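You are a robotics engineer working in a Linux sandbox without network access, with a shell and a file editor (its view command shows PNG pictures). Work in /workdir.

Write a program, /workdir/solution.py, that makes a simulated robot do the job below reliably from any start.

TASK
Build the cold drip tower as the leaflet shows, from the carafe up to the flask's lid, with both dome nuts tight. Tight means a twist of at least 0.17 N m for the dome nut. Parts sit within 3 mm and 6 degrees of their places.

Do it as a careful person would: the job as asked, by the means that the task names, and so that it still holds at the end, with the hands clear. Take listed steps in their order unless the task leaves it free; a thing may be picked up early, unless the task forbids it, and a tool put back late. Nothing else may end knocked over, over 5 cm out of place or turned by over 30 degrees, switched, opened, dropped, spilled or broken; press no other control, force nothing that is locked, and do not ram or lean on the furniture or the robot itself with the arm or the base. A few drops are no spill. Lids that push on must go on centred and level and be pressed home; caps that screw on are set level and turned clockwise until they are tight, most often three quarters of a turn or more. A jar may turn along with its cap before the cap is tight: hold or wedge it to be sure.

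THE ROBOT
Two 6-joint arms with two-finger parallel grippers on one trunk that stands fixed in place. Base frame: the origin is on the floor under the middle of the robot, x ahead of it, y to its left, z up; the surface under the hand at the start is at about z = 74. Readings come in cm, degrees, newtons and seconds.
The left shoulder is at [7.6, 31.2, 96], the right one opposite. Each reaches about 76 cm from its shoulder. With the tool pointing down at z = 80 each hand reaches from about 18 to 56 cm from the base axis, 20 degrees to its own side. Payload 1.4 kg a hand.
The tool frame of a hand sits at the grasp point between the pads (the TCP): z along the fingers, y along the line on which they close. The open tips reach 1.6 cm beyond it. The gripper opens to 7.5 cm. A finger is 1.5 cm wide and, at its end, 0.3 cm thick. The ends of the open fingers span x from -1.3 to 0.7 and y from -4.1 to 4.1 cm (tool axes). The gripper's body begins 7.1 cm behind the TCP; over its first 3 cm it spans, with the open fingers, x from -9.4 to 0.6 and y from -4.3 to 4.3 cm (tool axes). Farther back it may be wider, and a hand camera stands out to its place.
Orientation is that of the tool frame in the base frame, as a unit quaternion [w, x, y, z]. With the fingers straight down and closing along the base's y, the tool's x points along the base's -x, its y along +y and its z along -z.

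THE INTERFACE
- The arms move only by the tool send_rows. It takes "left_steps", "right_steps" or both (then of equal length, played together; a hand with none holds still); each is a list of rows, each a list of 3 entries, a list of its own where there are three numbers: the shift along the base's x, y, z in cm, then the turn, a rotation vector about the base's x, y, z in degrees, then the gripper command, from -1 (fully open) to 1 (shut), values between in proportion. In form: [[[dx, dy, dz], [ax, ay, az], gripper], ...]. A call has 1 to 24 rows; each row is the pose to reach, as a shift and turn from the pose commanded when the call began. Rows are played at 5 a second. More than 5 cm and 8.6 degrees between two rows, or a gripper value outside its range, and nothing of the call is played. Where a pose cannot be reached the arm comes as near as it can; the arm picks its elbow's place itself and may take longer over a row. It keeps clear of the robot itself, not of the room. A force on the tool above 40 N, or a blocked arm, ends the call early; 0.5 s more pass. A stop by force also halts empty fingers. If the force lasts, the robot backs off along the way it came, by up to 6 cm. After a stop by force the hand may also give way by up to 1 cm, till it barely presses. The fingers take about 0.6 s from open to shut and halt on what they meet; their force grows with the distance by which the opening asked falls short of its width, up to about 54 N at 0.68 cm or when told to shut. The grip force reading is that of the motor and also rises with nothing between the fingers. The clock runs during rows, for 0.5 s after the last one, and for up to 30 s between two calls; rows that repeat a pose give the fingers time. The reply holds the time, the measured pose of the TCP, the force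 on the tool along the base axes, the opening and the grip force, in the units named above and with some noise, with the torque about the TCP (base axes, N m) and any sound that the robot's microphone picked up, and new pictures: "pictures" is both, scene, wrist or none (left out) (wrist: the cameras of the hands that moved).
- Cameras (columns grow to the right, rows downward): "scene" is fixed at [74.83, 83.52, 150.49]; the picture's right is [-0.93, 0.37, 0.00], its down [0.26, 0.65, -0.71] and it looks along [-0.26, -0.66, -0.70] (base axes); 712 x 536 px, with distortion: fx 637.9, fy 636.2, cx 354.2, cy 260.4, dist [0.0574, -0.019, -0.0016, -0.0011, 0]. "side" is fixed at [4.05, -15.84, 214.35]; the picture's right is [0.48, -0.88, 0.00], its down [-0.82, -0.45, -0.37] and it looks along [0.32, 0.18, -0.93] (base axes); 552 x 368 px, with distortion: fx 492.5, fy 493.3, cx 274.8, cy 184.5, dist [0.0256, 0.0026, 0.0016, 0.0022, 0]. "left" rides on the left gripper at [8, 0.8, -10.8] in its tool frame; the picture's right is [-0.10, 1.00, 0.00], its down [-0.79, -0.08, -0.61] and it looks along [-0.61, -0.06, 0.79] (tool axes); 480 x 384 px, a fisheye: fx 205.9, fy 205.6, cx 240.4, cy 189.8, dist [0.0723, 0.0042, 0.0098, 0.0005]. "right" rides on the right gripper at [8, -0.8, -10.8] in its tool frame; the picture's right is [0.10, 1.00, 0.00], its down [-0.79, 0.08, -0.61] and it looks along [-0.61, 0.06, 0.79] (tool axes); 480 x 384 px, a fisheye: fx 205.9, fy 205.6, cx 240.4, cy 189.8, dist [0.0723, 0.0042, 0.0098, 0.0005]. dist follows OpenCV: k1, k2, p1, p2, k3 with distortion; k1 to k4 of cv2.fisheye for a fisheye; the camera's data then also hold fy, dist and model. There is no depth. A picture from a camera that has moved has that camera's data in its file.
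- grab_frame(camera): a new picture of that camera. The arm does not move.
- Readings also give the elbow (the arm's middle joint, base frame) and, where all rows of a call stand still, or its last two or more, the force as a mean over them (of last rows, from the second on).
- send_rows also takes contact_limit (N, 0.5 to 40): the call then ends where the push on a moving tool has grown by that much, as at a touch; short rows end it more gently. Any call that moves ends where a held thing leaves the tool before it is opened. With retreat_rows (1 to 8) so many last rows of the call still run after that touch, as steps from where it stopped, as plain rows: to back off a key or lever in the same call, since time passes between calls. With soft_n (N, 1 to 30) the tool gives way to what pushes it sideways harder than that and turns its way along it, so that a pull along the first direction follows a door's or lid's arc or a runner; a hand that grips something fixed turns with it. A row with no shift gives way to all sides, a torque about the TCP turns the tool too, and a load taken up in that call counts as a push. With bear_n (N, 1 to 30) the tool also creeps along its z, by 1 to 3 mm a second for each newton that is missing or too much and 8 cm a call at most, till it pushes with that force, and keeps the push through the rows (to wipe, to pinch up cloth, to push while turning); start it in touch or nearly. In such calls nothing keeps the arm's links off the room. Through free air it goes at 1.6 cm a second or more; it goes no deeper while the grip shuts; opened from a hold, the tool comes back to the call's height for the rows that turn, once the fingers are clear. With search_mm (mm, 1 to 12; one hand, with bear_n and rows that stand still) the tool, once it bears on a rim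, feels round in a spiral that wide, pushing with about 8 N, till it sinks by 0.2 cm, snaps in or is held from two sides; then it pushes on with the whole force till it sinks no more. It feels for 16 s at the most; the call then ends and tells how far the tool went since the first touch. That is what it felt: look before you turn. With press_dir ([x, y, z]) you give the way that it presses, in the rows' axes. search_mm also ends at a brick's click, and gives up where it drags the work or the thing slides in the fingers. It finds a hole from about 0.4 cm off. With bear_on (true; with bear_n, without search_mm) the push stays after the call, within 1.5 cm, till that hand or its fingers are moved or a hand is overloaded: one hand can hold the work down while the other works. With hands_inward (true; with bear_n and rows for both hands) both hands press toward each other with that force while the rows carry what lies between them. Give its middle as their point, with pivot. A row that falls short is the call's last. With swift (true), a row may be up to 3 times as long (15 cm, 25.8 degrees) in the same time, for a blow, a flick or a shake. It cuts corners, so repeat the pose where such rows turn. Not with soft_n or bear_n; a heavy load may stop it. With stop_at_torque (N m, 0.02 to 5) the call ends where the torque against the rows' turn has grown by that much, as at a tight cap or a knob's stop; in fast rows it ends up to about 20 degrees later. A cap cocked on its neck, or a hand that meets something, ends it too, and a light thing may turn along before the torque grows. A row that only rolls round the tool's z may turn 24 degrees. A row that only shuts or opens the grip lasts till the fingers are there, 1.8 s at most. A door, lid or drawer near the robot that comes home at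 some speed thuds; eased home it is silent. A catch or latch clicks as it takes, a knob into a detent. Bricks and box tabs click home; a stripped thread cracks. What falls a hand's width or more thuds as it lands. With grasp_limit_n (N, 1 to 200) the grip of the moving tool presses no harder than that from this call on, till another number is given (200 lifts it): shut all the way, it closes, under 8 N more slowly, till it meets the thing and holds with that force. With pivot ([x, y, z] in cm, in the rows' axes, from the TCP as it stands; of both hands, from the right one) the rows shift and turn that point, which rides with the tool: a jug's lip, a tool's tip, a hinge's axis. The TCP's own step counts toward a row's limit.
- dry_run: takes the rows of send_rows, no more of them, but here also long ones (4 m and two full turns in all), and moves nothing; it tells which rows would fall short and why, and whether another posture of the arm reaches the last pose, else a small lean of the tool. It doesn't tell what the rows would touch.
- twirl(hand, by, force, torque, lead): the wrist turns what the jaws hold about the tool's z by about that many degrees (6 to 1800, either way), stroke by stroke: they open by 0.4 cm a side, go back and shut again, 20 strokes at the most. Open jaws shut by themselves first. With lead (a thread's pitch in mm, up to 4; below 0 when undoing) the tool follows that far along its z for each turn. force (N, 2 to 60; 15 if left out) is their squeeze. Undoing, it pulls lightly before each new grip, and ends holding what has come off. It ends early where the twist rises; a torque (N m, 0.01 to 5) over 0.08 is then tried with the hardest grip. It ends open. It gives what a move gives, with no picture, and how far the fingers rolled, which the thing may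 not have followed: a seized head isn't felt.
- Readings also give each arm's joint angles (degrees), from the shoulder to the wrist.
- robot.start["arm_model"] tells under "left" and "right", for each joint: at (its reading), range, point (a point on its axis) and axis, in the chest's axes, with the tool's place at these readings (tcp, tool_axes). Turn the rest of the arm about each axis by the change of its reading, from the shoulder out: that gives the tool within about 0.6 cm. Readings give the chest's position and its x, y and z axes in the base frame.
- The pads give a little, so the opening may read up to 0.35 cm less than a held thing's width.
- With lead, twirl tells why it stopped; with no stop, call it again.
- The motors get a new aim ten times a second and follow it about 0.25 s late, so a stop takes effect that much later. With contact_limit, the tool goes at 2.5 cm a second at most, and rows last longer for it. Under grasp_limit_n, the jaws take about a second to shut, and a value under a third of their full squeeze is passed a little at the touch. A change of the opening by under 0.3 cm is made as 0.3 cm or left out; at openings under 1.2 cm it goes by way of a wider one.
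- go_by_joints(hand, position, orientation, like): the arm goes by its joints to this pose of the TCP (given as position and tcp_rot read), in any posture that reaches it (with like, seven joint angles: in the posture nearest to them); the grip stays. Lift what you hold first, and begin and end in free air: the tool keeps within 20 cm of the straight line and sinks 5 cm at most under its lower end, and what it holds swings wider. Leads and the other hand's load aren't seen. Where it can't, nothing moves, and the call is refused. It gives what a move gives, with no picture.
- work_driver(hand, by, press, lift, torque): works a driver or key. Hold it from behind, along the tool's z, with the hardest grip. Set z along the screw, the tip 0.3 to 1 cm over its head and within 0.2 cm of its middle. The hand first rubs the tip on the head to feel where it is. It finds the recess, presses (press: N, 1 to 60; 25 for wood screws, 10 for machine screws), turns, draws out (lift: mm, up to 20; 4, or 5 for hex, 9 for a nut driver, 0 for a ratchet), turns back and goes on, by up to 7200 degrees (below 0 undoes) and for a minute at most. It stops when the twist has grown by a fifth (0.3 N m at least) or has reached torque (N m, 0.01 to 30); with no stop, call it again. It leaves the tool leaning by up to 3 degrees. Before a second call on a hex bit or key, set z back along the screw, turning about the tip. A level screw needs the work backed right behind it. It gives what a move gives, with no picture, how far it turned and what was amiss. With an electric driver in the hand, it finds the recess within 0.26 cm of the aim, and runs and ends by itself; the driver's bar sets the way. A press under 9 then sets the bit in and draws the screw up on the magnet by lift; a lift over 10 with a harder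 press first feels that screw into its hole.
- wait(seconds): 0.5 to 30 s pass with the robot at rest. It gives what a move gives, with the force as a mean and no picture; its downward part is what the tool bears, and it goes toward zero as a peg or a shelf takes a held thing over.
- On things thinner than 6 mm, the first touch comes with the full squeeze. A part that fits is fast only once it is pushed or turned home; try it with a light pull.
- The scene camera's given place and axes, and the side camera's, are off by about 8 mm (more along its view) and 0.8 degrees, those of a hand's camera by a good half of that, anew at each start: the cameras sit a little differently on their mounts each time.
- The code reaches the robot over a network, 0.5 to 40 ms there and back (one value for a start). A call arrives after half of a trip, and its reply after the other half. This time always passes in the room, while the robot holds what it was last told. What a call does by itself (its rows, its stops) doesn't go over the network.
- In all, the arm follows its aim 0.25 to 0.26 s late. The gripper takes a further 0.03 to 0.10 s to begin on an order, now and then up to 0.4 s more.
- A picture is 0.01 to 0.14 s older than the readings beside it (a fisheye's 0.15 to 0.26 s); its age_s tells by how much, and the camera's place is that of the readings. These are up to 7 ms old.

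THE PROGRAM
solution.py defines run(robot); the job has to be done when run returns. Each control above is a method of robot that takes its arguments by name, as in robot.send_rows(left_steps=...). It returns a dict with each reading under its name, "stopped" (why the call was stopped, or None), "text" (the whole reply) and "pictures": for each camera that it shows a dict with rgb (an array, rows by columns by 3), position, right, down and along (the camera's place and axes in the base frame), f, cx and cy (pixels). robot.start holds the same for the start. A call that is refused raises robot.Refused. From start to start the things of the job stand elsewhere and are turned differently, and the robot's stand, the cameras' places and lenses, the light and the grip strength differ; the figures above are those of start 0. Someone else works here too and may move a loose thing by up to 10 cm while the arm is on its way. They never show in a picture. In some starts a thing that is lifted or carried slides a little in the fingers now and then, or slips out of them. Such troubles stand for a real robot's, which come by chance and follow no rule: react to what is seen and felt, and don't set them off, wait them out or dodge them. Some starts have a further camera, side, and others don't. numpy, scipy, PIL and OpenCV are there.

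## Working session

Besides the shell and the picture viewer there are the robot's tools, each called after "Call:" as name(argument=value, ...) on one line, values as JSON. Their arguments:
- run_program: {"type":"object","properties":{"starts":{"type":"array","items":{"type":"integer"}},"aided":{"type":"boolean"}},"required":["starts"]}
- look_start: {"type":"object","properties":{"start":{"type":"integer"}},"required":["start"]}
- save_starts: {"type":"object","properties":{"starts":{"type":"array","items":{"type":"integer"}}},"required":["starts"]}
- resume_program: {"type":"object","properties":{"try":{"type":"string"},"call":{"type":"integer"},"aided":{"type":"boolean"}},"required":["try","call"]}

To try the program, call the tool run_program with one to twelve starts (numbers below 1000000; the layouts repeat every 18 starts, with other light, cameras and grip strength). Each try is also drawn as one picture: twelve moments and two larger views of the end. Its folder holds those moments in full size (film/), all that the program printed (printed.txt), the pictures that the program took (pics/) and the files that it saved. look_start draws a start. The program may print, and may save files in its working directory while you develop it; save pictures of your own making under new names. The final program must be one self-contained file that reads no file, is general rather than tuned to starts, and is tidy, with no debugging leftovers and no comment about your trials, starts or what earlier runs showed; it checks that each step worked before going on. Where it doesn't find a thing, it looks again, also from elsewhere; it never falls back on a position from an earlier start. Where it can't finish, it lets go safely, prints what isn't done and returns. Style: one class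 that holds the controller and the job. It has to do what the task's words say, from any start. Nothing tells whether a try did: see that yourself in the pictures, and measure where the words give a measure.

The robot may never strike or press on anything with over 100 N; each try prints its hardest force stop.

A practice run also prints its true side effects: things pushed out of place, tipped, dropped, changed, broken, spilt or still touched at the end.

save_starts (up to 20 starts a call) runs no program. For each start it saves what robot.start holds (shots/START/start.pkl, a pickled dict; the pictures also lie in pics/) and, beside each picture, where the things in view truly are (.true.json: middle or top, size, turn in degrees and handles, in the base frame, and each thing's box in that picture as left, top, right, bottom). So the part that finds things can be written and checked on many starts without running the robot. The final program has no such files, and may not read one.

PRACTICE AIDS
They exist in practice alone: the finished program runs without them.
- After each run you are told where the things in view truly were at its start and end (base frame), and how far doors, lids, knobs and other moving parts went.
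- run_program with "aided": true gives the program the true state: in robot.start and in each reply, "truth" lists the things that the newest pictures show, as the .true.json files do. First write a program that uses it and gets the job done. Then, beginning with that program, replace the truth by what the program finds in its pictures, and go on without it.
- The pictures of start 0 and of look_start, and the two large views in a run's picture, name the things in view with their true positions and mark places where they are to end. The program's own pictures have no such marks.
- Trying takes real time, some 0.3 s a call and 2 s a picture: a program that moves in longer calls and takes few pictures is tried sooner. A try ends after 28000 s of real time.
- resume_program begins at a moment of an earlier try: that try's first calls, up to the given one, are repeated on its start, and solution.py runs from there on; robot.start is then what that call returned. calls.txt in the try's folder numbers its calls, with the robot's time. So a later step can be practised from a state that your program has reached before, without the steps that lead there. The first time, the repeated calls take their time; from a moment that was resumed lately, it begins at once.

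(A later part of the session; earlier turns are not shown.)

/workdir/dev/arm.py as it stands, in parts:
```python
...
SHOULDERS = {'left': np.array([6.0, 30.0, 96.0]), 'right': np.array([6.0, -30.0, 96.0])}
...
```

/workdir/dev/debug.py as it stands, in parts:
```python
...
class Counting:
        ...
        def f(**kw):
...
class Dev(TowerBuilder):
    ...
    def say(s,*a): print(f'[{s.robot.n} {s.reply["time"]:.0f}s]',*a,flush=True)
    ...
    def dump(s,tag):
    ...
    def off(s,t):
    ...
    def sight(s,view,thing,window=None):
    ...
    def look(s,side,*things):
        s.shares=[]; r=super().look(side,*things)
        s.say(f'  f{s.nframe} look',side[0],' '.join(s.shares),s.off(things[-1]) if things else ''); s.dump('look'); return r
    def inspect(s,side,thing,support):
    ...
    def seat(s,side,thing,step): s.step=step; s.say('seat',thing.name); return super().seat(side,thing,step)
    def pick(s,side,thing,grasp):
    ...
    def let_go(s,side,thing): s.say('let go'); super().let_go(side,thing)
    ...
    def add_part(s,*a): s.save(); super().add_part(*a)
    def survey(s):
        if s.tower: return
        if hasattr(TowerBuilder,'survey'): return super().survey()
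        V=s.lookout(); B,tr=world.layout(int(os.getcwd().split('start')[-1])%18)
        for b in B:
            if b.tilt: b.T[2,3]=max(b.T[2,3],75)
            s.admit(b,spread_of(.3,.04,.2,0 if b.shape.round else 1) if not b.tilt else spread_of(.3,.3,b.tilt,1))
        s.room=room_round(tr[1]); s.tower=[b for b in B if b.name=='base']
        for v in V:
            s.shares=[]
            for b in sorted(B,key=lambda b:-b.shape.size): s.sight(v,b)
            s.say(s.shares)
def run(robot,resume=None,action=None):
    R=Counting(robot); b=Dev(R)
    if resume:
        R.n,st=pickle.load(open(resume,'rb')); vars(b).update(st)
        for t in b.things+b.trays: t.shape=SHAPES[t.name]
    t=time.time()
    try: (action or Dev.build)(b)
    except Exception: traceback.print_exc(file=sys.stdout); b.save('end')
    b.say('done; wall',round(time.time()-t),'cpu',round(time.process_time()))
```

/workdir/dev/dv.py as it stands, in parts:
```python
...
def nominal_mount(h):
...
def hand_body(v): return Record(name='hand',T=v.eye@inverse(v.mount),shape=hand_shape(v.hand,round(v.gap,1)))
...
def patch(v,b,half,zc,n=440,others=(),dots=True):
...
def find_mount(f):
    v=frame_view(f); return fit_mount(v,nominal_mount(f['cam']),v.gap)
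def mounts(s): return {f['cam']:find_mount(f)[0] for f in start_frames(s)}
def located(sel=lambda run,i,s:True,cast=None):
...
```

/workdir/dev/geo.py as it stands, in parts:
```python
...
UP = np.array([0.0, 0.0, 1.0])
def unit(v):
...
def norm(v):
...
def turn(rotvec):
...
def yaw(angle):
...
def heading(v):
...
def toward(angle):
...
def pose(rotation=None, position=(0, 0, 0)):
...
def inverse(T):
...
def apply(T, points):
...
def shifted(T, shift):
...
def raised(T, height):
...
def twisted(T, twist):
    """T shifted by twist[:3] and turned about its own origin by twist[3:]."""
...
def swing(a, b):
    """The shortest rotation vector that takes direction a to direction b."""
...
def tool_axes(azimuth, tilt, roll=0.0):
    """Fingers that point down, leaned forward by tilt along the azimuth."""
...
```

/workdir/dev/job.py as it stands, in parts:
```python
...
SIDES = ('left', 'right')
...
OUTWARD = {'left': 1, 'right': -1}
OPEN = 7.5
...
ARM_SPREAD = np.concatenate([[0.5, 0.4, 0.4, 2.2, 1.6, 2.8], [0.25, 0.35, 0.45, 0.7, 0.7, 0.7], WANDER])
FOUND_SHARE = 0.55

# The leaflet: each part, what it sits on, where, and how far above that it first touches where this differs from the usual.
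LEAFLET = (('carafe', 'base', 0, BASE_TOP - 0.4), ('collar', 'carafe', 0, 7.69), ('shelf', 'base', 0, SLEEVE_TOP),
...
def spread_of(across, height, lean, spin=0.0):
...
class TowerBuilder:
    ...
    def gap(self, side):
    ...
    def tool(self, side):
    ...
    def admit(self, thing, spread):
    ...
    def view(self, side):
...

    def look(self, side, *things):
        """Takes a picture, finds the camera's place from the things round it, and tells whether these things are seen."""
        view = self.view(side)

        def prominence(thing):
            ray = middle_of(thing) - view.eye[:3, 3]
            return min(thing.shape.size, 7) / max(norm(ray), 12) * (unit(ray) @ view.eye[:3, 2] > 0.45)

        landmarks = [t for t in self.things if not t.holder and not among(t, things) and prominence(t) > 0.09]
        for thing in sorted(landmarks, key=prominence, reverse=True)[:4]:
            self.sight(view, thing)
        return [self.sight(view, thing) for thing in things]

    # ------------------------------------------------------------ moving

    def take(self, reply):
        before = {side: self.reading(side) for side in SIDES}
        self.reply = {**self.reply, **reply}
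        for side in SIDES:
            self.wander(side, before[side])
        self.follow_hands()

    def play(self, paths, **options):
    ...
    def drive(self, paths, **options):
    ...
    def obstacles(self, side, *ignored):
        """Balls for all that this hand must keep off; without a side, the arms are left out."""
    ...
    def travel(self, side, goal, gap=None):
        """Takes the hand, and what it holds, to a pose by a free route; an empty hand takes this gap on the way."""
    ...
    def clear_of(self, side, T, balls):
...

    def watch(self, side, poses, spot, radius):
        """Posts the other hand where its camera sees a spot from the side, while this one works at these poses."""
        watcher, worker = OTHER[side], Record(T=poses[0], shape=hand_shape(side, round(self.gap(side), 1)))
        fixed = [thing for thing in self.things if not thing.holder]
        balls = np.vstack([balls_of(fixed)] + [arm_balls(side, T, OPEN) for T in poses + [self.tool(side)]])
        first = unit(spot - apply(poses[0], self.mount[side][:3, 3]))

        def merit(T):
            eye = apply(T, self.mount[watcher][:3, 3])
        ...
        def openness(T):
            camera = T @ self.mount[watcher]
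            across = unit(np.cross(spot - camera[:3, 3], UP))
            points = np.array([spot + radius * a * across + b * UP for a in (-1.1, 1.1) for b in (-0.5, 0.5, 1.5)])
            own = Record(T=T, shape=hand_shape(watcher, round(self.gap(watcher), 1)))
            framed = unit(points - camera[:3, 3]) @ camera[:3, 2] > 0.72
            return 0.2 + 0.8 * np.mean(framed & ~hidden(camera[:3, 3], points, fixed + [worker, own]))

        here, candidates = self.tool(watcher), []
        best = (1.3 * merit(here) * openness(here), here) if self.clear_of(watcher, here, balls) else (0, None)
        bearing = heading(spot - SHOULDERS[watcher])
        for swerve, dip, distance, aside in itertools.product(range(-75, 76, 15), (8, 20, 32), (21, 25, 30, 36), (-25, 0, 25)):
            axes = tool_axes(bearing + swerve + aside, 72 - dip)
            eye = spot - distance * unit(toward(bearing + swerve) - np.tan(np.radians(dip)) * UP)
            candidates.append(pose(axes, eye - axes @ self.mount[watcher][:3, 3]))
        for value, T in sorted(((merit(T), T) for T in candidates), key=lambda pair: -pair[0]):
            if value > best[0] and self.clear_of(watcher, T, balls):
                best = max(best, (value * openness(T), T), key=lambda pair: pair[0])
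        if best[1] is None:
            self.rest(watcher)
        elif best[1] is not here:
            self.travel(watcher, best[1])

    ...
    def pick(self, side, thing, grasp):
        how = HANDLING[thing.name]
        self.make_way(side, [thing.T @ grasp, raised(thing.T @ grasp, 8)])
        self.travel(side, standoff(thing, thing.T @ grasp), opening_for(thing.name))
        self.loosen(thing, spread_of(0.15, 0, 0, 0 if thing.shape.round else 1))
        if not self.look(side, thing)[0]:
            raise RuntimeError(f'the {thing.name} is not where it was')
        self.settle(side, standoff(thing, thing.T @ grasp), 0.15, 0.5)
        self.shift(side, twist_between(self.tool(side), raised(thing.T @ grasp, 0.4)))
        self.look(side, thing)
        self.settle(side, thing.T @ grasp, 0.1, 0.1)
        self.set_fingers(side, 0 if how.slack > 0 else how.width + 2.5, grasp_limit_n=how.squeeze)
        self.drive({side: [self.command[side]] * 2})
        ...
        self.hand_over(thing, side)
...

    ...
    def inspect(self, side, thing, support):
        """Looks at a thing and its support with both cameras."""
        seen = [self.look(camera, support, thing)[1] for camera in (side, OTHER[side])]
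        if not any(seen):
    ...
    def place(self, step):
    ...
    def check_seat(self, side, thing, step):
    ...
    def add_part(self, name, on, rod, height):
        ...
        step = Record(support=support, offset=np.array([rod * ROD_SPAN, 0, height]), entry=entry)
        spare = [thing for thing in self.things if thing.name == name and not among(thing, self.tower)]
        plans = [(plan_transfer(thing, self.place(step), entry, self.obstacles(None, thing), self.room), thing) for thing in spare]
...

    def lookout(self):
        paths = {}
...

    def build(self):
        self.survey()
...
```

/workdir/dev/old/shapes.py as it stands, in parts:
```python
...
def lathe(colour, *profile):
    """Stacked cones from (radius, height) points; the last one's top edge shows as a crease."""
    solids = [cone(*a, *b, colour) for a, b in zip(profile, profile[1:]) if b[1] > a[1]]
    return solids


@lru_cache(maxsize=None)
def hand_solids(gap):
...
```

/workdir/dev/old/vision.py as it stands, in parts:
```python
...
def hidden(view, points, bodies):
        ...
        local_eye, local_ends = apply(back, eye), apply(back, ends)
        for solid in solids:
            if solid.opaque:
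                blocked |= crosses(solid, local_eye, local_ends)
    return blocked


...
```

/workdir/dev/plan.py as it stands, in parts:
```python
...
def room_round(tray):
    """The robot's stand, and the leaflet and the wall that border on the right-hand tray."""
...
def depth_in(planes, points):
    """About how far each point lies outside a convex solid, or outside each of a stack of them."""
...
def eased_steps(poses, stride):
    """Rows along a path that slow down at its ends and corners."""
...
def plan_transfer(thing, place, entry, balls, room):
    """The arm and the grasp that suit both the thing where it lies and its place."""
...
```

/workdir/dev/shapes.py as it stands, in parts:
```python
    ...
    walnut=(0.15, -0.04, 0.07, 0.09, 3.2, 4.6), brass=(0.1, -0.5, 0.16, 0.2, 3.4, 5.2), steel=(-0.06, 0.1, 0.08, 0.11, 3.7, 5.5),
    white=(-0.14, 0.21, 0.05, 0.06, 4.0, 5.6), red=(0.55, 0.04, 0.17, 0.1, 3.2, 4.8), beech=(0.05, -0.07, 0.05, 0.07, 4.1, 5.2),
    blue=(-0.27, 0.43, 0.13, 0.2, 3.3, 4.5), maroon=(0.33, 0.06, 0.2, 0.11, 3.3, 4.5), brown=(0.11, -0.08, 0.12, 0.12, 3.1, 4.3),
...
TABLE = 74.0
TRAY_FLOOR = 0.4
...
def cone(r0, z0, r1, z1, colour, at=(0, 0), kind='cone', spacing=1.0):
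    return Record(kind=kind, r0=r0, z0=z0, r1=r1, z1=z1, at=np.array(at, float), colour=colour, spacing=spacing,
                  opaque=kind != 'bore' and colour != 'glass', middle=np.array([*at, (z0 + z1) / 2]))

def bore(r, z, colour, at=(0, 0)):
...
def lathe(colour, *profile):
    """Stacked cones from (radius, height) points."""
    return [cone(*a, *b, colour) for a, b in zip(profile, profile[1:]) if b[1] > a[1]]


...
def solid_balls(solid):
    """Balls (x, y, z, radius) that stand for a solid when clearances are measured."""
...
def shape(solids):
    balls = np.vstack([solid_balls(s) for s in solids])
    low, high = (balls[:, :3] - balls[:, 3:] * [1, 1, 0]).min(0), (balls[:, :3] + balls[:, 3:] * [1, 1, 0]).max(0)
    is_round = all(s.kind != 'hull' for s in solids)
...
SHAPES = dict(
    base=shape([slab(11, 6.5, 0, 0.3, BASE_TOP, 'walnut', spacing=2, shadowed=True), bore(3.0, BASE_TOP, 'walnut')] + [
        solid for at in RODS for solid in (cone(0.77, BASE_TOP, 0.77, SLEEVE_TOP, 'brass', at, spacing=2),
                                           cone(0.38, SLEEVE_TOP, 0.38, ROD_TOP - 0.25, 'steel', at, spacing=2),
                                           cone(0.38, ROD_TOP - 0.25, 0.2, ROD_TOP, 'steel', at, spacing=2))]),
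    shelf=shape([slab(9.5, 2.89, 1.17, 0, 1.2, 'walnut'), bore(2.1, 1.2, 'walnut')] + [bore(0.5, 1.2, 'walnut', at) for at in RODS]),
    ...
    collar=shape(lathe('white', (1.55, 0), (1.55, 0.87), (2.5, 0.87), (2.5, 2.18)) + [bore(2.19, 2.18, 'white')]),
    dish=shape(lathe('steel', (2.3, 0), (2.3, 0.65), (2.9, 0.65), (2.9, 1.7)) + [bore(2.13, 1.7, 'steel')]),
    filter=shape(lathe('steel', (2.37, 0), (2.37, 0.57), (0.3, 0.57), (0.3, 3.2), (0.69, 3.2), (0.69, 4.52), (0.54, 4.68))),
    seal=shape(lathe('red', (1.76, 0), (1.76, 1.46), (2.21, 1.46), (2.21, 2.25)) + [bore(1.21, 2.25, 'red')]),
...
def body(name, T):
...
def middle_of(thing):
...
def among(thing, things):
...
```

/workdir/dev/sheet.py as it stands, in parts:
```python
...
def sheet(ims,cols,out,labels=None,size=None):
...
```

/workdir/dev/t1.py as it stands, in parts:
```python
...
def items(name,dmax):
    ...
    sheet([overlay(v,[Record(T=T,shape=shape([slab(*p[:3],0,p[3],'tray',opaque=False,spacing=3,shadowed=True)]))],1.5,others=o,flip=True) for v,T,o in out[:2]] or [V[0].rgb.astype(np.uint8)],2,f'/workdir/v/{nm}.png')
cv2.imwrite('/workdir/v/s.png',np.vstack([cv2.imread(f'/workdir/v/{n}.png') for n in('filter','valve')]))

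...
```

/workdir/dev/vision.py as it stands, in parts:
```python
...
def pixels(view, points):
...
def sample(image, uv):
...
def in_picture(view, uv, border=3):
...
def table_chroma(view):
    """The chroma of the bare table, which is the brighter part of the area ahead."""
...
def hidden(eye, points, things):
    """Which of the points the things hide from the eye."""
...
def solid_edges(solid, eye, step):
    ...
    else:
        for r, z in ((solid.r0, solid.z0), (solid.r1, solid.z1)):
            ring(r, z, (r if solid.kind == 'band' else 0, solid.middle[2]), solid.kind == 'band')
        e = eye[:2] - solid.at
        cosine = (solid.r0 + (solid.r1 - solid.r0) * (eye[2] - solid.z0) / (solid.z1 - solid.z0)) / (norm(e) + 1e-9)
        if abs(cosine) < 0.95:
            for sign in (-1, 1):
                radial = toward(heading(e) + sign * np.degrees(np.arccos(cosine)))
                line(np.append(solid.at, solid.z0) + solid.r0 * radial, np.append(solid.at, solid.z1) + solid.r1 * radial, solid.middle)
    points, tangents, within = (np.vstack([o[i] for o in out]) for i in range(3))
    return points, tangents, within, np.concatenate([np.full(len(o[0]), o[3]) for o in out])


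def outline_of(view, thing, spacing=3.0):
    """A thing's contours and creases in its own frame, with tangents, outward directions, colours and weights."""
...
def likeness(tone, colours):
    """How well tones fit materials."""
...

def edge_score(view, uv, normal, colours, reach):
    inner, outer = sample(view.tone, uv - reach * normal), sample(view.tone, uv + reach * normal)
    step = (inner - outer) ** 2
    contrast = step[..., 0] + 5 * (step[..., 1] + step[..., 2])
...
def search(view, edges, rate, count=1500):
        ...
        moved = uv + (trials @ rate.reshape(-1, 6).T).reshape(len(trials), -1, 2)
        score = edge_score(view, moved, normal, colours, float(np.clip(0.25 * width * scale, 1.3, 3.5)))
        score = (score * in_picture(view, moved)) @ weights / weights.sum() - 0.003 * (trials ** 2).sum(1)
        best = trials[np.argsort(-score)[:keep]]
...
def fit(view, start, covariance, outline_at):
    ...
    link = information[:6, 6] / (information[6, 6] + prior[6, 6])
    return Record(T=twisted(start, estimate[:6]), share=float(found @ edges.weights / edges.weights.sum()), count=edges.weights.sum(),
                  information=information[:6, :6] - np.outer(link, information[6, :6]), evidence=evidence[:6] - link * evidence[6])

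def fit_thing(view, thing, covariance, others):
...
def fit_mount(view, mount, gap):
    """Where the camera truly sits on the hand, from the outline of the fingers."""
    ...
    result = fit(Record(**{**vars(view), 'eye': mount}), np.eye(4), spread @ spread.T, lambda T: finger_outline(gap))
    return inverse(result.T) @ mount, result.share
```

```bash
cd /workdir/dev && python3 - <<'EOF'
s=open('vision.py').read()
s=s.replace('''def edge_score(view, uv, normal, colours, reach):
    inner, outer = sample(view.tone, uv - reach * normal), sample(view.tone, uv + reach * normal)
''','''def edge_score(view, inside, outside, colours):
    inner, outer = sample(view.tone, inside), sample(view.tone, outside)
''')
s=s.replace('''        score = edge_score(view, moved, normal, colours, float(np.clip(0.25 * width * scale, 1.3, 3.5)))
''','''        reach = normal * float(np.clip(0.25 * width * scale, 1.3, 3.5))
        score = edge_score(view, moved - reach, moved + reach, colours)
''')
s=s.replace('''    return Record(T=twisted(start, estimate[:6]), share=float(found @ edges.weights / edges.weights.sum()), count=edges.weights.sum(),
''','''    tint = likeness(sample(view.tone, (edges.uv - 1.5 * edges.normal)[None])[0], edges.colours)
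    return Record(T=twisted(start, estimate[:6]), count=edges.weights.sum(), share=np.average(found, weights=edges.weights),
                  tint=np.average(tint, weights=edges.weights),
''')
s+='''

def covered(view, things):
    """A mask of the picture's border and of what these things fill in it."""
    grid = np.dstack(np.meshgrid(np.arange(view.rgb.shape[1]), np.arange(view.rgb.shape[0])))
    mask = (~in_picture(view, grid)).astype(np.uint8)
    for thing in things:
        for solid in thing.shape.solids:
            points = apply(thing.T, solid.skin)
            points = points[unit(points - view.eye[:3, 3]) @ view.eye[:3, 2] > 0.2]
            if solid.opaque and solid.kind != 'band' and len(points) > 3:
                cv2.fillConvexPoly(mask, cv2.convexHull(pixels(view, points).round().astype(np.int32)), 1)
    return mask


def scan(view, name, rests, cells, step, mask):
    """Tries a shape in each of these resting poses at each cell of the table. Gives the best distinct poses with their scores."""
    shape, foot, scored = SHAPES[name], view.eye[:3, 3] * [1, 1, 0], []
    cells = cells[sample(mask, pixels(view, cells + UP)[None])[0] == 0] if shape.size < 8 else cells
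    cells = cells[(unit(cells - view.eye[:3, 3]) @ view.eye[:3, 2] > 0.4) & (np.linalg.norm(cells - view.eye[:3, 3], axis=1) < 75)]
    radial = unit((cells - foot) * [1, 1, 0])
    frames = np.stack([radial, np.cross(UP, radial), 0 * radial + UP], 1).astype(np.float32)
    distance = np.linalg.norm((cells - foot)[:, :2], axis=1)
    rings = (np.arctan2(distance, view.eye[2, 3] - TABLE) / 0.2).astype(int)
    for ring, rest in itertools.product(np.unique(rings), rests):
        chosen = np.flatnonzero(rings == ring)
        model = Record(T=shifted(rest, foot + [distance[chosen].mean(), 0, TABLE]), shape=shape)
        outline = outline_of(view, model)
        index = np.flatnonzero(~hidden(view.eye[:3, 3], apply(model.T, outline[0]), [model]) & (outline[4] > 0.5))
        points, _, outward, colours, _ = (column[index[np.linspace(0, len(index) - 1, 40).astype(int)]] for column in outline)
        inside, outside = (pixels(view, apply(rest, points + sign * 0.55 * step * outward) @ frames[chosen] + cells[chosen, None])
                           for sign in (-1, 1))
        open_ = (sample(mask, inside) | sample(mask, outside)) == 0
        score = (edge_score(view, inside, outside, colours) * open_).sum(1) / (0.7 * open_.sum(1) + 12)
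        scored += [(score[k], pose(frames[chosen[k]].T, cells[chosen[k]]) @ rest) for k in np.argsort(-score)[:40]]
    best = []
    for score, T in sorted(scored, key=lambda pair: -pair[0]):
        if all(norm(apply(T, shape.middle) - apply(other, shape.middle)) > 2.5 * step for _, other in best):
            best.append((score, T))
            if len(best) == 5:
                break
    return best


def table_cells(low, high, step):
    xs, ys = (np.arange(a, b, step) for a, b in zip(low, high))
    return np.array(list(itertools.product(xs, ys, [TABLE])))
'''
open('vision.py','w').write(s)
s=open('shapes.py').read()
s=s.replace('''    balls = np.vstack([solid_balls(s) for s in solids])
''','''    for solid in solids:
        solid.skin = solid_balls(solid)[:, :3] if solid.kind == 'hull' else np.array([
            [*(solid.at + r * toward(a)[:2]), z] for r, z in ((solid.r0, solid.z0), (solid.r1, solid.z1)) for a in range(0, 360, 20)])
    balls = np.vstack([solid_balls(solid) for solid in solids])
''')
s+='''

def upright_rests(name):
    """The poses in which a thing stands as it is laid out, relative to a point of the table."""
    height = dict(base=0.0, tray=0.0, shelf=1.3).get(name, TRAY_FLOOR)
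    return [pose(yaw(angle), height * UP) for angle in ([0] if SHAPES[name].round else np.arange(0, 180, 7.5))]
'''
open('shapes.py','w').write(s)
EOF
cat > t2.py <<'EOF'
from dv import *
from job import spread_of
R={}
for v in located(lambda r,i,s:r[:3]=='009' and i<4 and s in (19,20,21,23,25)):
    known=[hand_body(v)]
    for name in 'base shelf spacer lid valve seal dish collar filter flask beaker carafe nut'.split():
        t=time.time(); step=1.0 if name in('base','shelf') else .55
        c=scan(v,name,upright_rests(name),table_cells((20,-45),(78,62),step),step,covered(v,known)); t=time.time()-t
        true=[b for b in v.B if b.name==name]
        for k,(sc,T) in enumerate(c):
            b=body(name,T); W=spread_of(.6*step,.2,1.5,0 if b.shape.round else 4) if name!='shelf' else spread_of(.8,.6,8,4)
            r=fit_thing(v,b,W,known)
            if r is None: continue
            ok=any(norm(middle_of(x)-apply(r.T,b.shape.middle))<1.3 for x in true)
            R.setdefault(name,[]).append((ok,sc,r.share,r.tint,r.count,k,t,v.key))
        known+=true
for n,L in R.items():
    A=np.array([l[:7] for l in L],float); ok=A[:,0]>0; q=A[:,2]*(.4+.6*A[:,3])
    print(f'{n:7s} t={A[:,6].mean():.2f} true n={ok.sum()} score',np.percentile(A[ok,1],[0,15,50]),'q',np.percentile(q[ok],[0,15,50]),'| false score',np.sort(A[~ok,1])[-3:],'q',np.sort(q[~ok])[-4:],'cnt',A[~ok,4][np.argsort(q[~ok])[-4:]].round())
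EOF
OMP_NUM_THREADS=1 python3 t2.py
```

```text
base    t=1.35 true n=22 score [0.3  0.33 0.43] q [0.69 0.74 0.79] | false score [0.41 0.43 0.44] q [0.53 0.56 0.57 0.58] cnt [170. 122.  73. 206.]
shelf   t=1.09 true n=41 score [0.37 0.43 0.59] q [0.65 0.79 0.86] | false score [0.47 0.49 0.53] q [0.63 0.66 0.81 0.84] cnt [85. 93. 94. 92.]
spacer  t=0.10 true n=43 score [0.36 0.52 0.66] q [0.64 0.73 0.83] | false score [0.69 0.69 0.72] q [0.77 0.79 0.8  0.84] cnt [34. 36. 22. 15.]
lid     t=0.11 true n=31 score [0.19 0.27 0.4 ] q [0.33 0.75 0.84] | false score [0.41 0.42 0.47] q [0.58 0.61 0.7  0.75] cnt [44. 44. 42. 50.]
valve   t=0.10 true n=50 score [0.23 0.29 0.37] q [0.45 0.68 0.76] | false score [0.38 0.38 0.41] q [0.42 0.44 0.46 0.64] cnt [20. 42. 39. 41.]
seal    t=0.10 true n=40 score [0.19 0.23 0.27] q [0.76 0.86 0.92] | false score [0.35 0.38 0.39] q [0.36 0.36 0.61 0.73] cnt [27. 31. 31. 31.]
dish    t=0.10 true n=9 score [0.3  0.3  0.34] q [0.44 0.46 0.62] | false score [0.46 0.48 0.48] q [0.66 0.68 0.77 0.86] cnt [44. 43. 42. 41.]
collar  t=0.10 true n=11 score [0.29 0.32 0.43] q [0.64 0.68 0.74] | false score [0.38 0.41 0.42] q [0.63 0.71 0.73 0.74] cnt [30. 26. 28. 29.]
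filter  t=0.11 true n=10 score [0.37 0.45 0.47] q [0.75 0.77 0.79] | false score [0.45 0.46 0.47] q [0.76 0.79 0.8  0.8 ] cnt [40. 42. 44. 40.]
flask   t=0.10 true n=24 score [0.26 0.29 0.39] q [0.36 0.62 0.67] | false score [0.35 0.35 0.35] q [0.5  0.52 0.56 0.6 ] cnt [36. 82. 73. 36.]
beaker  t=0.10 true n=15 score [0.26 0.28 0.41] q [0.45 0.52 0.74] | false score [0.35 0.36 0.36] q [0.47 0.48 0.51 0.57] cnt [24. 22. 23. 20.]
carafe  t=0.10 true n=9 score [0.41 0.42 0.52] q [0.69 0.7  0.79] | false score [0.45 0.5  0.51] q [0.54 0.55 0.55 0.57] cnt [26. 24. 41. 32.]
nut     t=0.11 true n=44 score [0.23 0.36 0.64] q [0.32 0.69 0.87] | false score [0.47 0.48 0.5 ] q [0.7  0.7  0.72 0.74] cnt [36. 42. 38. 40.]
```

```bash
cd /workdir/dev && python3 - <<'EOF'
s=open('shapes.py').read()
s=s.replace("dish=shape(lathe('steel',","dish=shape(lathe('white',").replace("[bore(2.13, 1.7, 'steel')]","[bore(2.13, 1.7, 'white')]").replace("filter=shape(lathe('steel',","filter=shape(lathe('white',")
s=s.replace("white=(-0.14, 0.21, 0.05, 0.06, 4.0, 5.6)","white=(-0.135, 0.215, 0.045, 0.06, 4.0, 5.6)")
open('shapes.py','w').write(s)
EOF
cat > t2.py <<'EOF'
from dv import *
from job import spread_of
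R={};ims=[];lab=[]
for v in located(lambda r,i,s:r[:3]=='009' and i in(2,3,4,5)):
    known=[hand_body(v)]+[b for b in v.B if b.name in('base','shelf')]
    ref=[b for b in v.B if b.name==('filter' if v.hand=='left' else 'valve')]
    if not ref: continue
    c0=ref[0].T[:2,3]
    for name in ('lid seal dish collar filter flask beaker carafe' if v.hand=='left' else 'spacer valve nut').split():
        if name=='nut': known+=[b for b in v.B if b.name in('spacer','valve')]
        step=.55
        c=scan(v,name,upright_rests(name),table_cells(c0-18,c0+18,step),step,covered(v,known))
        for k,(sc,T) in enumerate(c):
            b=body(name,T); W=spread_of(.6*step,.1,1,0)
            r=fit_thing(v,b,W,known)
            if r is None: continue
            x=min(v.B,key=lambda x:norm(x.T[:3,3]-r.T[:3,3])); d=norm(x.T[:3,3]-r.T[:3,3])
            R.setdefault((name,x.name if d<1.3 else '~'+x.name if d<5 else '-'),[]).append((r.share*(.4+.6*r.tint),r.share,r.tint,r.count))
for k in sorted(R):
    A=np.array(R[k]); i=np.argsort(A[:,0])
    if k[0]==k[1]: print(k,len(A),'low',A[i[:4],0],A[i[:4],3].round(),'median',np.median(A,0))
    elif A[:,0].max()>.5: print('     ',k,len(A),'high',A[i[-3:],0],A[i[-1]])
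v=list(located(lambda r,i,s:s==20 and i==4))[0]
sheet([patch(v,b,4,1,400,v.B) for b in v.B if b.name in('dish','collar','filter','lid')],4,'/workdir/v/s.png')
EOF
OMP_NUM_THREADS=1 python3 t2.py
```

```text
('beaker', 'beaker') 27 low [0.46 0.55 0.55 0.56] [68. 64. 73. 68.] median [ 0.71  0.84  0.71 64.2 ]
('carafe', 'carafe') 21 low [0.57 0.64 0.66 0.67] [64. 91. 92. 66.] median [ 0.77  0.89  0.79 64.  ]
      ('carafe', '~beaker') 13 high [0.47 0.53 0.57] [ 0.57  0.67  0.76 23.6 ]
('collar', 'collar') 20 low [0.48 0.5  0.6  0.61] [84. 84. 43. 42.] median [ 0.8   0.81  0.96 51.  ]
      ('collar', 'dish') 28 high [0.57 0.58 0.71] [ 0.71  0.74  0.92 42.  ]
      ('collar', 'filter') 15 high [0.54 0.55 0.6 ] [ 0.6   0.64  0.9  51.  ]
      ('collar', '~filter') 3 high [0.57 0.61 0.64] [ 0.64  0.71  0.83 44.  ]
      ('dish', 'collar') 23 high [0.64 0.64 0.72] [ 0.72  0.73  0.98 26.  ]
('dish', 'dish') 23 low [0.32 0.43 0.63 0.63] [86. 42. 44. 47.] median [ 0.82  0.86  0.94 60.  ]
      ('dish', 'filter') 1 high [0.55] [ 0.55  0.6   0.86 27.  ]
      ('filter', 'collar') 18 high [0.77 0.9  0.97] [ 0.97  0.97  0.99 38.  ]
      ('filter', 'dish') 26 high [0.68 0.7  0.79] [ 0.79  0.82  0.93 40.  ]
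('filter', 'filter') 18 low [0.83 0.88 0.9  0.9 ] [62. 42. 46. 33.] median [ 0.97  0.97  1.   46.  ]
      ('filter', '~collar') 5 high [0.44 0.54 0.6 ] [ 0.6   0.61  0.96 22.  ]
('flask', 'flask') 15 low [0.6  0.61 0.64 0.66] [70. 88. 72. 73.] median [ 0.69  0.88  0.64 74.2 ]
      ('flask', '~beaker') 11 high [0.37 0.39 0.54] [ 0.54  0.63  0.77 73.4 ]
      ('lid', '-') 55 high [0.73 0.76 0.86] [ 0.86  0.98  0.8  44.  ]
('lid', 'lid') 28 low [0.8  0.83 0.85 0.86] [38. 52. 62. 66.] median [ 0.93  0.95  0.99 71.  ]
      ('nut', '-') 34 high [0.39 0.99 1.  ] [ 1.  1.  1. 20.]
('nut', 'nut') 39 low [0.25 0.28 0.34 0.36] [40. 42. 36. 40.] median [ 0.95  1.    0.93 40.  ]
('seal', 'seal') 49 low [0.74 0.74 0.74 0.75] [41. 36. 41. 36.] median [ 0.93  0.94  0.98 39.  ]
('spacer', 'spacer') 55 low [0.29 0.6  0.64 0.68] [90. 48. 42. 57.] median [ 0.82  0.94  0.82 54.  ]
      ('spacer', '~spacer') 33 high [0.68 0.7  0.76] [ 0.76  0.81  0.9  71.  ]
('valve', 'valve') 31 low [0.7  0.72 0.73 0.73] [52. 52. 53. 52.] median [ 0.84  0.86  0.97 53.  ]
```

View /workdir/v/s.png

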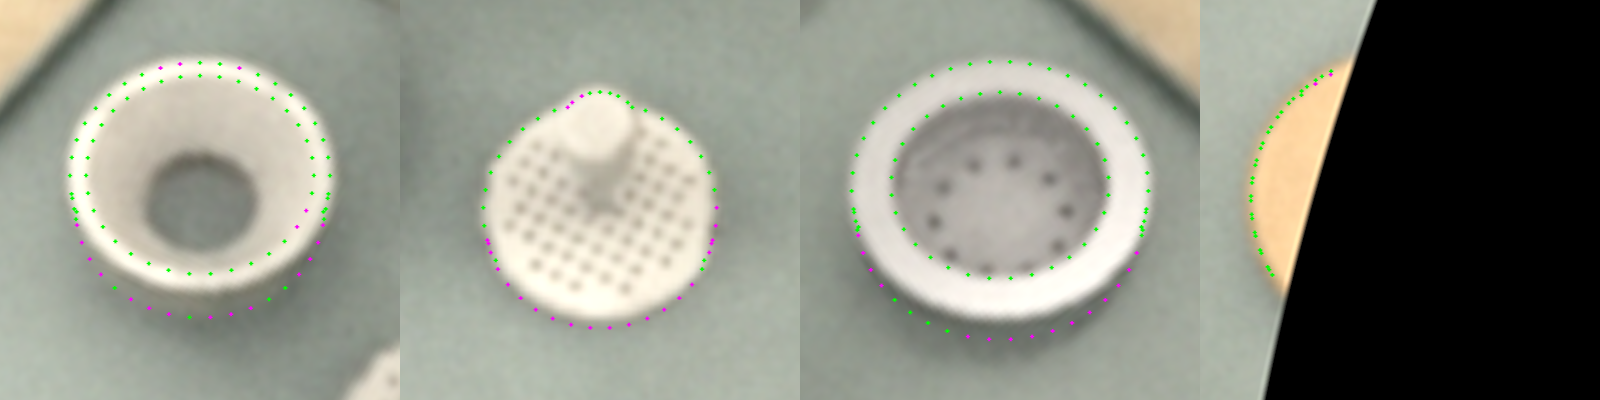

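```bash
cd /workdir/dev && python3 - <<'EOF'
s=open('shapes.py').read()
s=s.replace('''    return Record(kind=kind, r0=r0, z0=z0, r1=r1, z1=z1, at=np.array(at, float), colour=colour, spacing=spacing,
''','''    return Record(kind=kind, r0=r0, z0=z0, r1=r1, z1=z1, at=np.array(at, float), colour=colour, spacing=spacing, flat=False,
''')
s=s.replace('''    return [cone(*a, *b, colour) for a, b in zip(profile, profile[1:]) if b[1] > a[1]]
''','''    solids = [cone(*a, *b, colour) for a, b in zip(profile, profile[1:]) if b[1] > a[1]]
    for solid, above in zip(solids, solids[1:] + [None]):
        solid.flat = colour != 'glass' and solid.r1 > 1.5 and (above is None or above.r0 < solid.r1)
    return solids
''')
open('shapes.py','w').write(s)
s=open('vision.py').read()
s=s.replace('''        for r, z in ((solid.r0, solid.z0), (solid.r1, solid.z1)):
            ring(r, z, (r if solid.kind == 'band' else 0, solid.middle[2]), solid.kind == 'band')
        e = eye[:2] - solid.at
''','''        e = eye[:2] - solid.at
        steepness = (eye[2] - solid.z1) / (norm(e) + 1e-9) if solid.flat else 0
        if solid.kind == 'band':
            for z in (solid.z0, solid.z1):
                ring(solid.r0, z, (solid.r0, solid.middle[2]), True)
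        else:
            ring(solid.r1, solid.z1, (0, solid.z1 if steepness > 0.35 else solid.middle[2]), steepness > 0.35)
            if steepness < 0.9:
                ring(solid.r0, solid.z0, (0, solid.middle[2]), False)
''')
s=s.replace("        if abs(cosine) < 0.95:","        if abs(cosine) < 0.95 and steepness < 0.9:")
open('vision.py','w').write(s)
EOF
OMP_NUM_THREADS=1 python3 t2.py
```

```text
('beaker', 'beaker') 27 low [0.46 0.55 0.55 0.56] [68. 64. 73. 68.] median [ 0.71  0.84  0.71 64.2 ]
('carafe', 'carafe') 21 low [0.57 0.64 0.66 0.67] [64. 90. 92. 66.] median [ 0.77  0.89  0.79 64.  ]
      ('carafe', '~beaker') 13 high [0.47 0.53 0.57] [ 0.57  0.67  0.76 23.6 ]
('collar', 'collar') 19 low [0.59 0.59 0.61 0.67] [50. 48. 45. 43.] median [ 0.96  0.96  0.98 48.  ]
      ('collar', 'dish') 24 high [0.78 0.81 0.86] [ 0.86  0.89  0.95 37.  ]
      ('collar', 'filter') 14 high [0.74 0.76 0.93] [ 0.93  0.96  0.95 45.  ]
      ('collar', '~filter') 4 high [0.88 0.9  0.92] [ 0.92  0.97  0.91 38.  ]
      ('dish', 'collar') 23 high [0.68 0.77 0.91] [ 0.91  0.92  0.99 24.  ]
('dish', 'dish') 23 low [0.35 0.35 0.39 0.4 ] [82. 80. 78. 78.] median [ 0.96  1.    0.96 54.  ]
      ('dish', 'filter') 5 high [0.54 0.54 0.55] [ 0.55  0.58  0.93 40.  ]
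      ('filter', 'collar') 18 high [0.85 0.9  0.91] [ 0.91  0.91  0.99 34.  ]
      ('filter', 'dish') 26 high [0.66 0.67 0.67] [ 0.67  0.69  0.96 32.  ]
('filter', 'filter') 18 low [0.95 0.95 0.96 0.96] [40. 43. 56. 31.] median [ 0.99  0.99  1.   42.  ]
      ('filter', '~filter') 3 high [0.5  0.53 0.54] [ 0.54  0.61  0.81 44.  ]
('flask', 'flask') 15 low [0.6  0.61 0.64 0.66] [70. 88. 72. 73.] median [ 0.69  0.88  0.64 74.2 ]
      ('flask', '~beaker') 11 high [0.37 0.39 0.54] [ 0.54  0.63  0.77 73.4 ]
      ('lid', '-') 56 high [0.72 0.74 0.76] [ 0.76  0.9   0.74 52.  ]
('lid', 'lid') 33 low [0.7  0.8  0.81 0.82] [41. 65. 65. 51.] median [ 0.89  0.9   0.99 65.  ]
      ('nut', '-') 37 high [0.39 0.39 1.  ] [ 1.  1.  1. 20.]
('nut', 'nut') 40 low [0.25 0.28 0.34 0.36] [40. 42. 36. 40.] median [ 0.95  1.    0.93 40.  ]
('seal', 'seal') 43 low [0.81 0.82 0.83 0.86] [36. 36. 40. 36.] median [ 0.98  1.    0.99 38.  ]
('spacer', 'spacer') 57 low [0.29 0.6  0.61 0.64] [90. 48. 52. 42.] median [ 0.82  0.94  0.82 54.  ]
      ('spacer', '~spacer') 31 high [0.68 0.7  0.76] [ 0.76  0.81  0.9  71.  ]
('valve', 'valve') 27 low [0.83 0.84 0.84 0.86] [44. 45. 45. 44.] median [ 0.92  0.95  0.98 46.  ]
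      ('valve', '~valve') 6 high [0.42 0.46 0.5 ] [ 0.5   0.57  0.81 40.  ]
```

```bash
cd /workdir/dev && python3 - <<'EOF'
s=open('job.py').read()
s=s.replace('''    # ------------------------------------------------------------ moving
''','''    def missing(self, names):
        """Those of these names, each as often as it is listed, for which no thing is known."""
        known = [thing.name for thing in self.things]
        return [name for k, name in enumerate(names) if names[:k + 1].count(name) > known.count(name)]

    def standing(self, thing, rest):
        """Sets a thing down on what lies under it, and gives how well that fixes its pose."""
        inside = min([depth_in(tray.shape.outer.planes, apply(inverse(tray.T), [[*thing.T[:2, 3], TABLE + 0.4]]))[0]
                      for tray in self.trays] + [9.0])
        if thing.name == 'shelf':
            return spread_of(3, 0.8, 9, 10)
        level = pose(turn(swing(thing.T[:3, :3] @ rest[2, :3], UP)) @ thing.T[:3, :3], [*thing.T[:2, 3], TABLE + rest[2, 3]])
        if thing.shape.size > 15:
            thing.T = level
            return spread_of(3, 0.03, 0.1, 10)
        thing.T = level if inside < 0 else raised(level, -TRAY_FLOOR)
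        return spread_of(3, 0.3, 4, 10) if 0 < inside < thing.shape.radius or rest[2, 2] < 0.9 else spread_of(3, 0.05, 0.4)

    def find(self, view, names, centre, reach, rests_of=upright_rests):
        """Searches a picture, round a point of the table, for things of these names, and admits those that it shows."""
        blockers, options = self.blockers(None), {}
        mask = covered(view, blockers)
        for name in set(names):
            size, rests = SHAPES[name].size, rests_of(name)
            step = 0.55 if size < 8 else 1.0 if name != 'tray' else 1.5
            window = spread_of(0.8, 0.6, 8, 4) if name == 'shelf' else spread_of(0.6 * step, 0.2, 1.5, 4 * (len(rests) > 1))
            options[name] = [Record(quality=FIND_QUALITY, thing=None)]
            for _, T, rest in scan(view, name, rests, table_cells(centre[:2] - reach, centre[:2] + reach, step), step, mask):
                result = fit_thing(view, body(name, T), window, blockers)
                if result is not None and result.count > 12 + size:
                    quality = result.share * (0.4 + 0.6 * result.tint) * result.count / (result.count + 2)
                    thing = body(name, result.T)
                    if not any(overlap(thing, other) for other in self.things):
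                        options[name].append(Record(quality=quality, thing=thing, rest=rest, window=window / 4))
        choices = [choice for choice in itertools.product(*(options[name] for name in names))
                   if not any(a.thing and b.thing and overlap(a.thing, b.thing) for a, b in itertools.combinations(choice, 2))]
        for option in max(choices, key=lambda choice: sum(option.quality for option in choice)):
            if option.thing:
                self.admit(option.thing, self.standing(option.thing, option.rest))
                if not self.sight(view, option.thing, option.window):
                    self.forget(option.thing)

    def find_parts(self, view, centre, reach, rests_of=upright_rests):
        for group in KIT:
            if self.missing(group):
                self.find(view, self.missing(group), centre, reach, rests_of)

    def forget(self, thing):
        self.things, self.trays = ([other for other in kept if other is not thing] for kept in (self.things, self.trays))

    # ------------------------------------------------------------ moving
''')
s=s.replace('''    def look(self, side, *things):
        """Takes a picture, finds the camera's place from the things round it, and tells whether these things are seen."""
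        view = self.view(side)
''','''    def look(self, side, *things):
        """Takes a picture, finds the camera's place from the things round it, and notes whether these things are seen."""
        view = self.view(side)
''')
s=s.replace('''        return [self.sight(view, thing) for thing in things]
''','''        view.seen = [self.sight(view, thing) for thing in things]
        return view
''')
s=s.replace("if not self.look(side, thing)[0]:\n            raise RuntimeError(f'the {thing.name} is not in","if not self.look(side, thing).seen[0]:\n            raise RuntimeError(f'the {thing.name} is not in")
s=s.replace('''        if not self.look(side, thing)[0]:
            raise RuntimeError(f'the {thing.name} is not where it was')
''','''        view = self.look(side, thing)
        if not view.seen[0]:
            self.forget(thing)
            self.find_parts(view, thing.T[:3, 3], 13)
            self.search(thing.T[:3, 3])
            raise RuntimeError(f'the {thing.name} is not where it was')
''')
s=s.replace("self.look(camera, support, thing)[1] for","self.look(camera, support, thing).seen[1] for")
s=s.replace("FOUND_SHARE = 0.55\n","""FOUND_SHARE, FIND_QUALITY = 0.55, 0.58

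# The loose parts; those that look alike are told apart together.
KIT = (['shelf', 'shelf'], ['spacer', 'spacer'], ['valve'], ['flask', 'beaker', 'carafe'], ['dish', 'collar', 'filter'],
       ['seal'], ['lid'], ['nut', 'nut'])
""")
s=s.replace('''        bearing = heading(spot - SHOULDERS[watcher])
        for swerve, dip, distance, aside in itertools.product(range(-75, 76, 15), (8, 20, 32), (21, 25, 30, 36), (-25, 0, 25)):
            axes = tool_axes(bearing + swerve + aside, 72 - dip)
            eye = spot - distance * unit(toward(bearing + swerve) - np.tan(np.radians(dip)) * UP)
            candidates.append(pose(axes, eye - axes @ self.mount[watcher][:3, 3]))
''','''        candidates = [self.viewpoint(watcher, spot, *how)
                      for how in itertools.product(range(-75, 76, 15), (8, 20, 32), (21, 25, 30, 36), (-25, 0, 25))]
''').replace("here, candidates = self.tool(watcher), []","here = self.tool(watcher)")
s=s.replace('''    def watch(self, side, poses''','''    def viewpoint(self, side, spot, swerve, dip, distance, aside=0):
        """The pose from which a camera sees a spot past its fingers, looking so far round from the arm's line and down."""
        bearing = heading(spot - SHOULDERS[side]) + swerve
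        axes = tool_axes(bearing + aside, 73 - 0.93 * dip)
        eye = spot - distance * unit(toward(bearing) - np.tan(np.radians(dip)) * UP)
        return pose(axes, eye - axes @ self.mount[side][:3, 3])

    def survey_from(self, side, spot, swerve):
        """Looks down on a part of the table from above all that may stand there unseen."""
        balls = self.obstacles(side)
        ways = itertools.product((0, 15, -15, 30, -30), (56, 48, 63, 40), (37, 43, 50))
        for T in (self.viewpoint(side, spot, swerve + more, dip, distance) for more, dip, distance in ways):
            if T[2, 3] > TABLE + 18 and self.clear_of(side, T, balls):
                self.travel(side, T, OPEN)
                return self.look(side)
        return None

    def search(self, spot):
        """Looks for the missing parts: round this spot first, then all over the table, and from more than one side."""
        spots = [spot] + [thing.T[:3, 3] for thing in self.trays + self.tower[:1]]
        for swerve, spot in itertools.product((0, 35, -35), spots):
            if not self.missing(sum(KIT, [])):
                return
            side = min(SIDES, key=lambda side: norm(spot - SHOULDERS[side]))
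            view = self.survey_from(side, np.append(spot[:2], TABLE), swerve)
            if view:
                self.find_parts(view, spot, 28)
        if self.missing(sum(KIT, [])):
            raise RuntimeError('cannot find: ' + ', '.join(self.missing(sum(KIT, []))))

    def watch(self, side, poses''')
a=s.index("    def lookout(self):"); b=s.index("    def build(self):")
s=s[:a]+'''    def calibrate(self, view):
        self.cast[view.side] = table_chroma(view)
        view.tone[..., 1:] -= self.cast[view.side]
        self.mount[view.side] = fit_mount(view, self.mount[view.side], self.gap(view.side))
        view.eye = self.tool(view.side) @ self.mount[view.side]

    def survey(self):
        """Finds the base and the trays from above the rods, then the parts on each tray."""
        self.drive({side: eased_steps([T, pose(tool_axes(0, 25), [*T[:2, 3], 106])], 4.0) for side, T in self.command.items()})
        for count, (x, y, azimuth, tilt) in enumerate(LOOKOUTS):
            goals = {side: pose(tool_axes(azimuth * sign, tilt), [x, 5 + y * sign, 106]) for side, sign in OUTWARD.items()}
            self.drive({side: eased_steps([self.command[side], T], 4.0) + [T] for side, T in goals.items()})
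            for side in SIDES:
                view = self.view(side)
                if count == 0:
                    self.calibrate(view)
                for thing in self.things:
                    self.sight(view, thing)
                if self.missing(['base']):
                    self.find(view, ['base'], np.array([50, 6]), 26)
                if not any(tray.T[1, 3] * OUTWARD[side] > 0 for tray in self.trays):
                    self.find(view, ['tray'], np.array([48, 5 + 30 * OUTWARD[side]]), 24)
            if self.things and len(self.trays) == 2:
                break
        else:
            raise RuntimeError('cannot find the base and the two trays')
        self.tower = self.things[:1]
        self.trays.sort(key=lambda tray: -tray.T[1, 3])
        self.room = room_round(self.trays[1])
        for side, tray, groups in zip(SIDES, self.trays, (KIT[3:7], KIT[:3] + KIT[7:])):
            view = self.survey_from(side, tray.T[:3, 3], 0)
            for group in groups if view else ():
                self.find(view, group, tray.T[:3, 3] + [3, 0, 0], 28 if group[0] == 'shelf' else 20)
        self.search(self.trays[1].T[:3, 3] + [12, 0, 0])

'''+s[b:]
s=s.replace('''# The leaflet:''','''# Where both hands look from at first: ahead, aside, turned outward, leaned.
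LOOKOUTS = ((33, 23, -12, 22), (26, 26, -5, 10), (36, 28, 10, 30), (38, 18, -20, 35))

# The leaflet:''')
a=s.index("        spare = [thing for"); b=s.index("    def calibrate")
s=s[:a]+'''        for attempt in range(4):
            try:
                return self.transfer(name, step)
            except RuntimeError as trouble:
                if 'not where it was' not in str(trouble):
                    raise

    def transfer(self, name, step):
        spare = [thing for thing in self.things if thing.name == name and not among(thing, self.tower)]
        plans = [(plan_transfer(thing, self.place(step), step.entry, self.obstacles(None, thing), self.room), thing) for thing in spare]
        plan, thing = max(plans, key=lambda pair: pair[0].score)
        if plan.worst < 0:
            raise RuntimeError(f'no hand can take the {name} to its place')
        self.pick(plan.side, thing, plan.grasp)
        self.seat(plan.side, thing, step)
        self.let_go(plan.side, thing)
        self.check_seat(plan.side, thing, step)
        self.tower.append(thing)

'''+s[b:]
open('job.py','w').write(s)
s=open('vision.py').read()
s=s.replace("    return inverse(result.T) @ mount, result.share","    return inverse(result.T) @ mount")
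s=s.replace("cells[chosen[k]]) @ rest) for k","cells[chosen[k]]) @ rest, rest) for k")
s=s.replace("for score, T in sorted(scored","for score, T, rest in sorted(scored").replace("for _, other in best):\n            best.append((score, T))","for _, other, _ in best):\n            best.append((score, T, rest))")
s=s.replace("    radial = unit((cells - foot)","    if not len(cells):\n        return []\n    radial = unit((cells - foot)")
open('vision.py','w').write(s)
s=open('shapes.py').read()
s+='''

def overlap(a, b):
    reach = sum(thing.shape.outer.corners[:, 1].max() for thing in (a, b))
    return 'tray' not in (a.name, b.name) and norm((middle_of(a) - middle_of(b))[:2]) < 0.8 * reach
'''
open('shapes.py','w').write(s)
s=open('dv.py').read()
s=s.replace("return fit_mount(v,nominal_mount(f['cam']),v.gap)","return fit_mount(v,nominal_mount(f['cam']),v.gap),1")
open('dv.py','w').write(s)
s=open('debug.py').read()
a=s.index("    def survey(s):"); b=s.index("def run(")
s=s[:a]+'''    def survey(s):
        if not s.tower: super().survey()
    def find(s,view,names,*a):
        n=len(s.P); s.shares=[]; super().find(view,names,*a)
        s.say(f'  f{s.nframe} find',view.side[0],names,' '.join(s.shares),' | '.join(f'{t.name} '+(s.off(t) if t.name!='tray' else f'{t.T[:2,3]} {heading(t.T[:3,0]):.0f}') for t in s.things+s.trays if t.slot.start>=n))
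        if getattr(view,'dumped',0)==0: s.dump('find'); view.dumped=1
'''+s[b:]
s=s.replace("s.dump('look'); return r","s.dump('look'); r.dumped=1; return r")
open('debug.py','w').write(s)
EOF
python3 - <<'EOF'
s=open('/workdir/dev/job.py').read()
s=s.replace('''        inside = min([depth_in(tray.shape.outer.planes, apply(inverse(tray.T), [[*thing.T[:2, 3], TABLE + 0.4]]))[0]
                      for tray in self.trays] + [9.0])
''','''        inside = min([beyond(tray, thing.T[:3, 3]) for tray in self.trays] + [9.0])
''').replace("if 0 < inside < thing.shape.radius or rest[2, 2] < 0.9","if abs(inside) < thing.shape.radius or rest[2, 2] < 0.9")
open('/workdir/dev/job.py','w').write(s)
s=open('/workdir/dev/shapes.py').read()
s+='''

def beyond(thing, points):
    """How far points lie outside a thing's ground plan."""
    return (np.abs(apply(inverse(thing.T), points)[..., :2]) - thing.shape.outer.corners[:, :2].max(0)).max(-1)
'''
open('/workdir/dev/shapes.py','w').write(s)
EOF
python3 -c "import debug"
```

```text
(no output)
```

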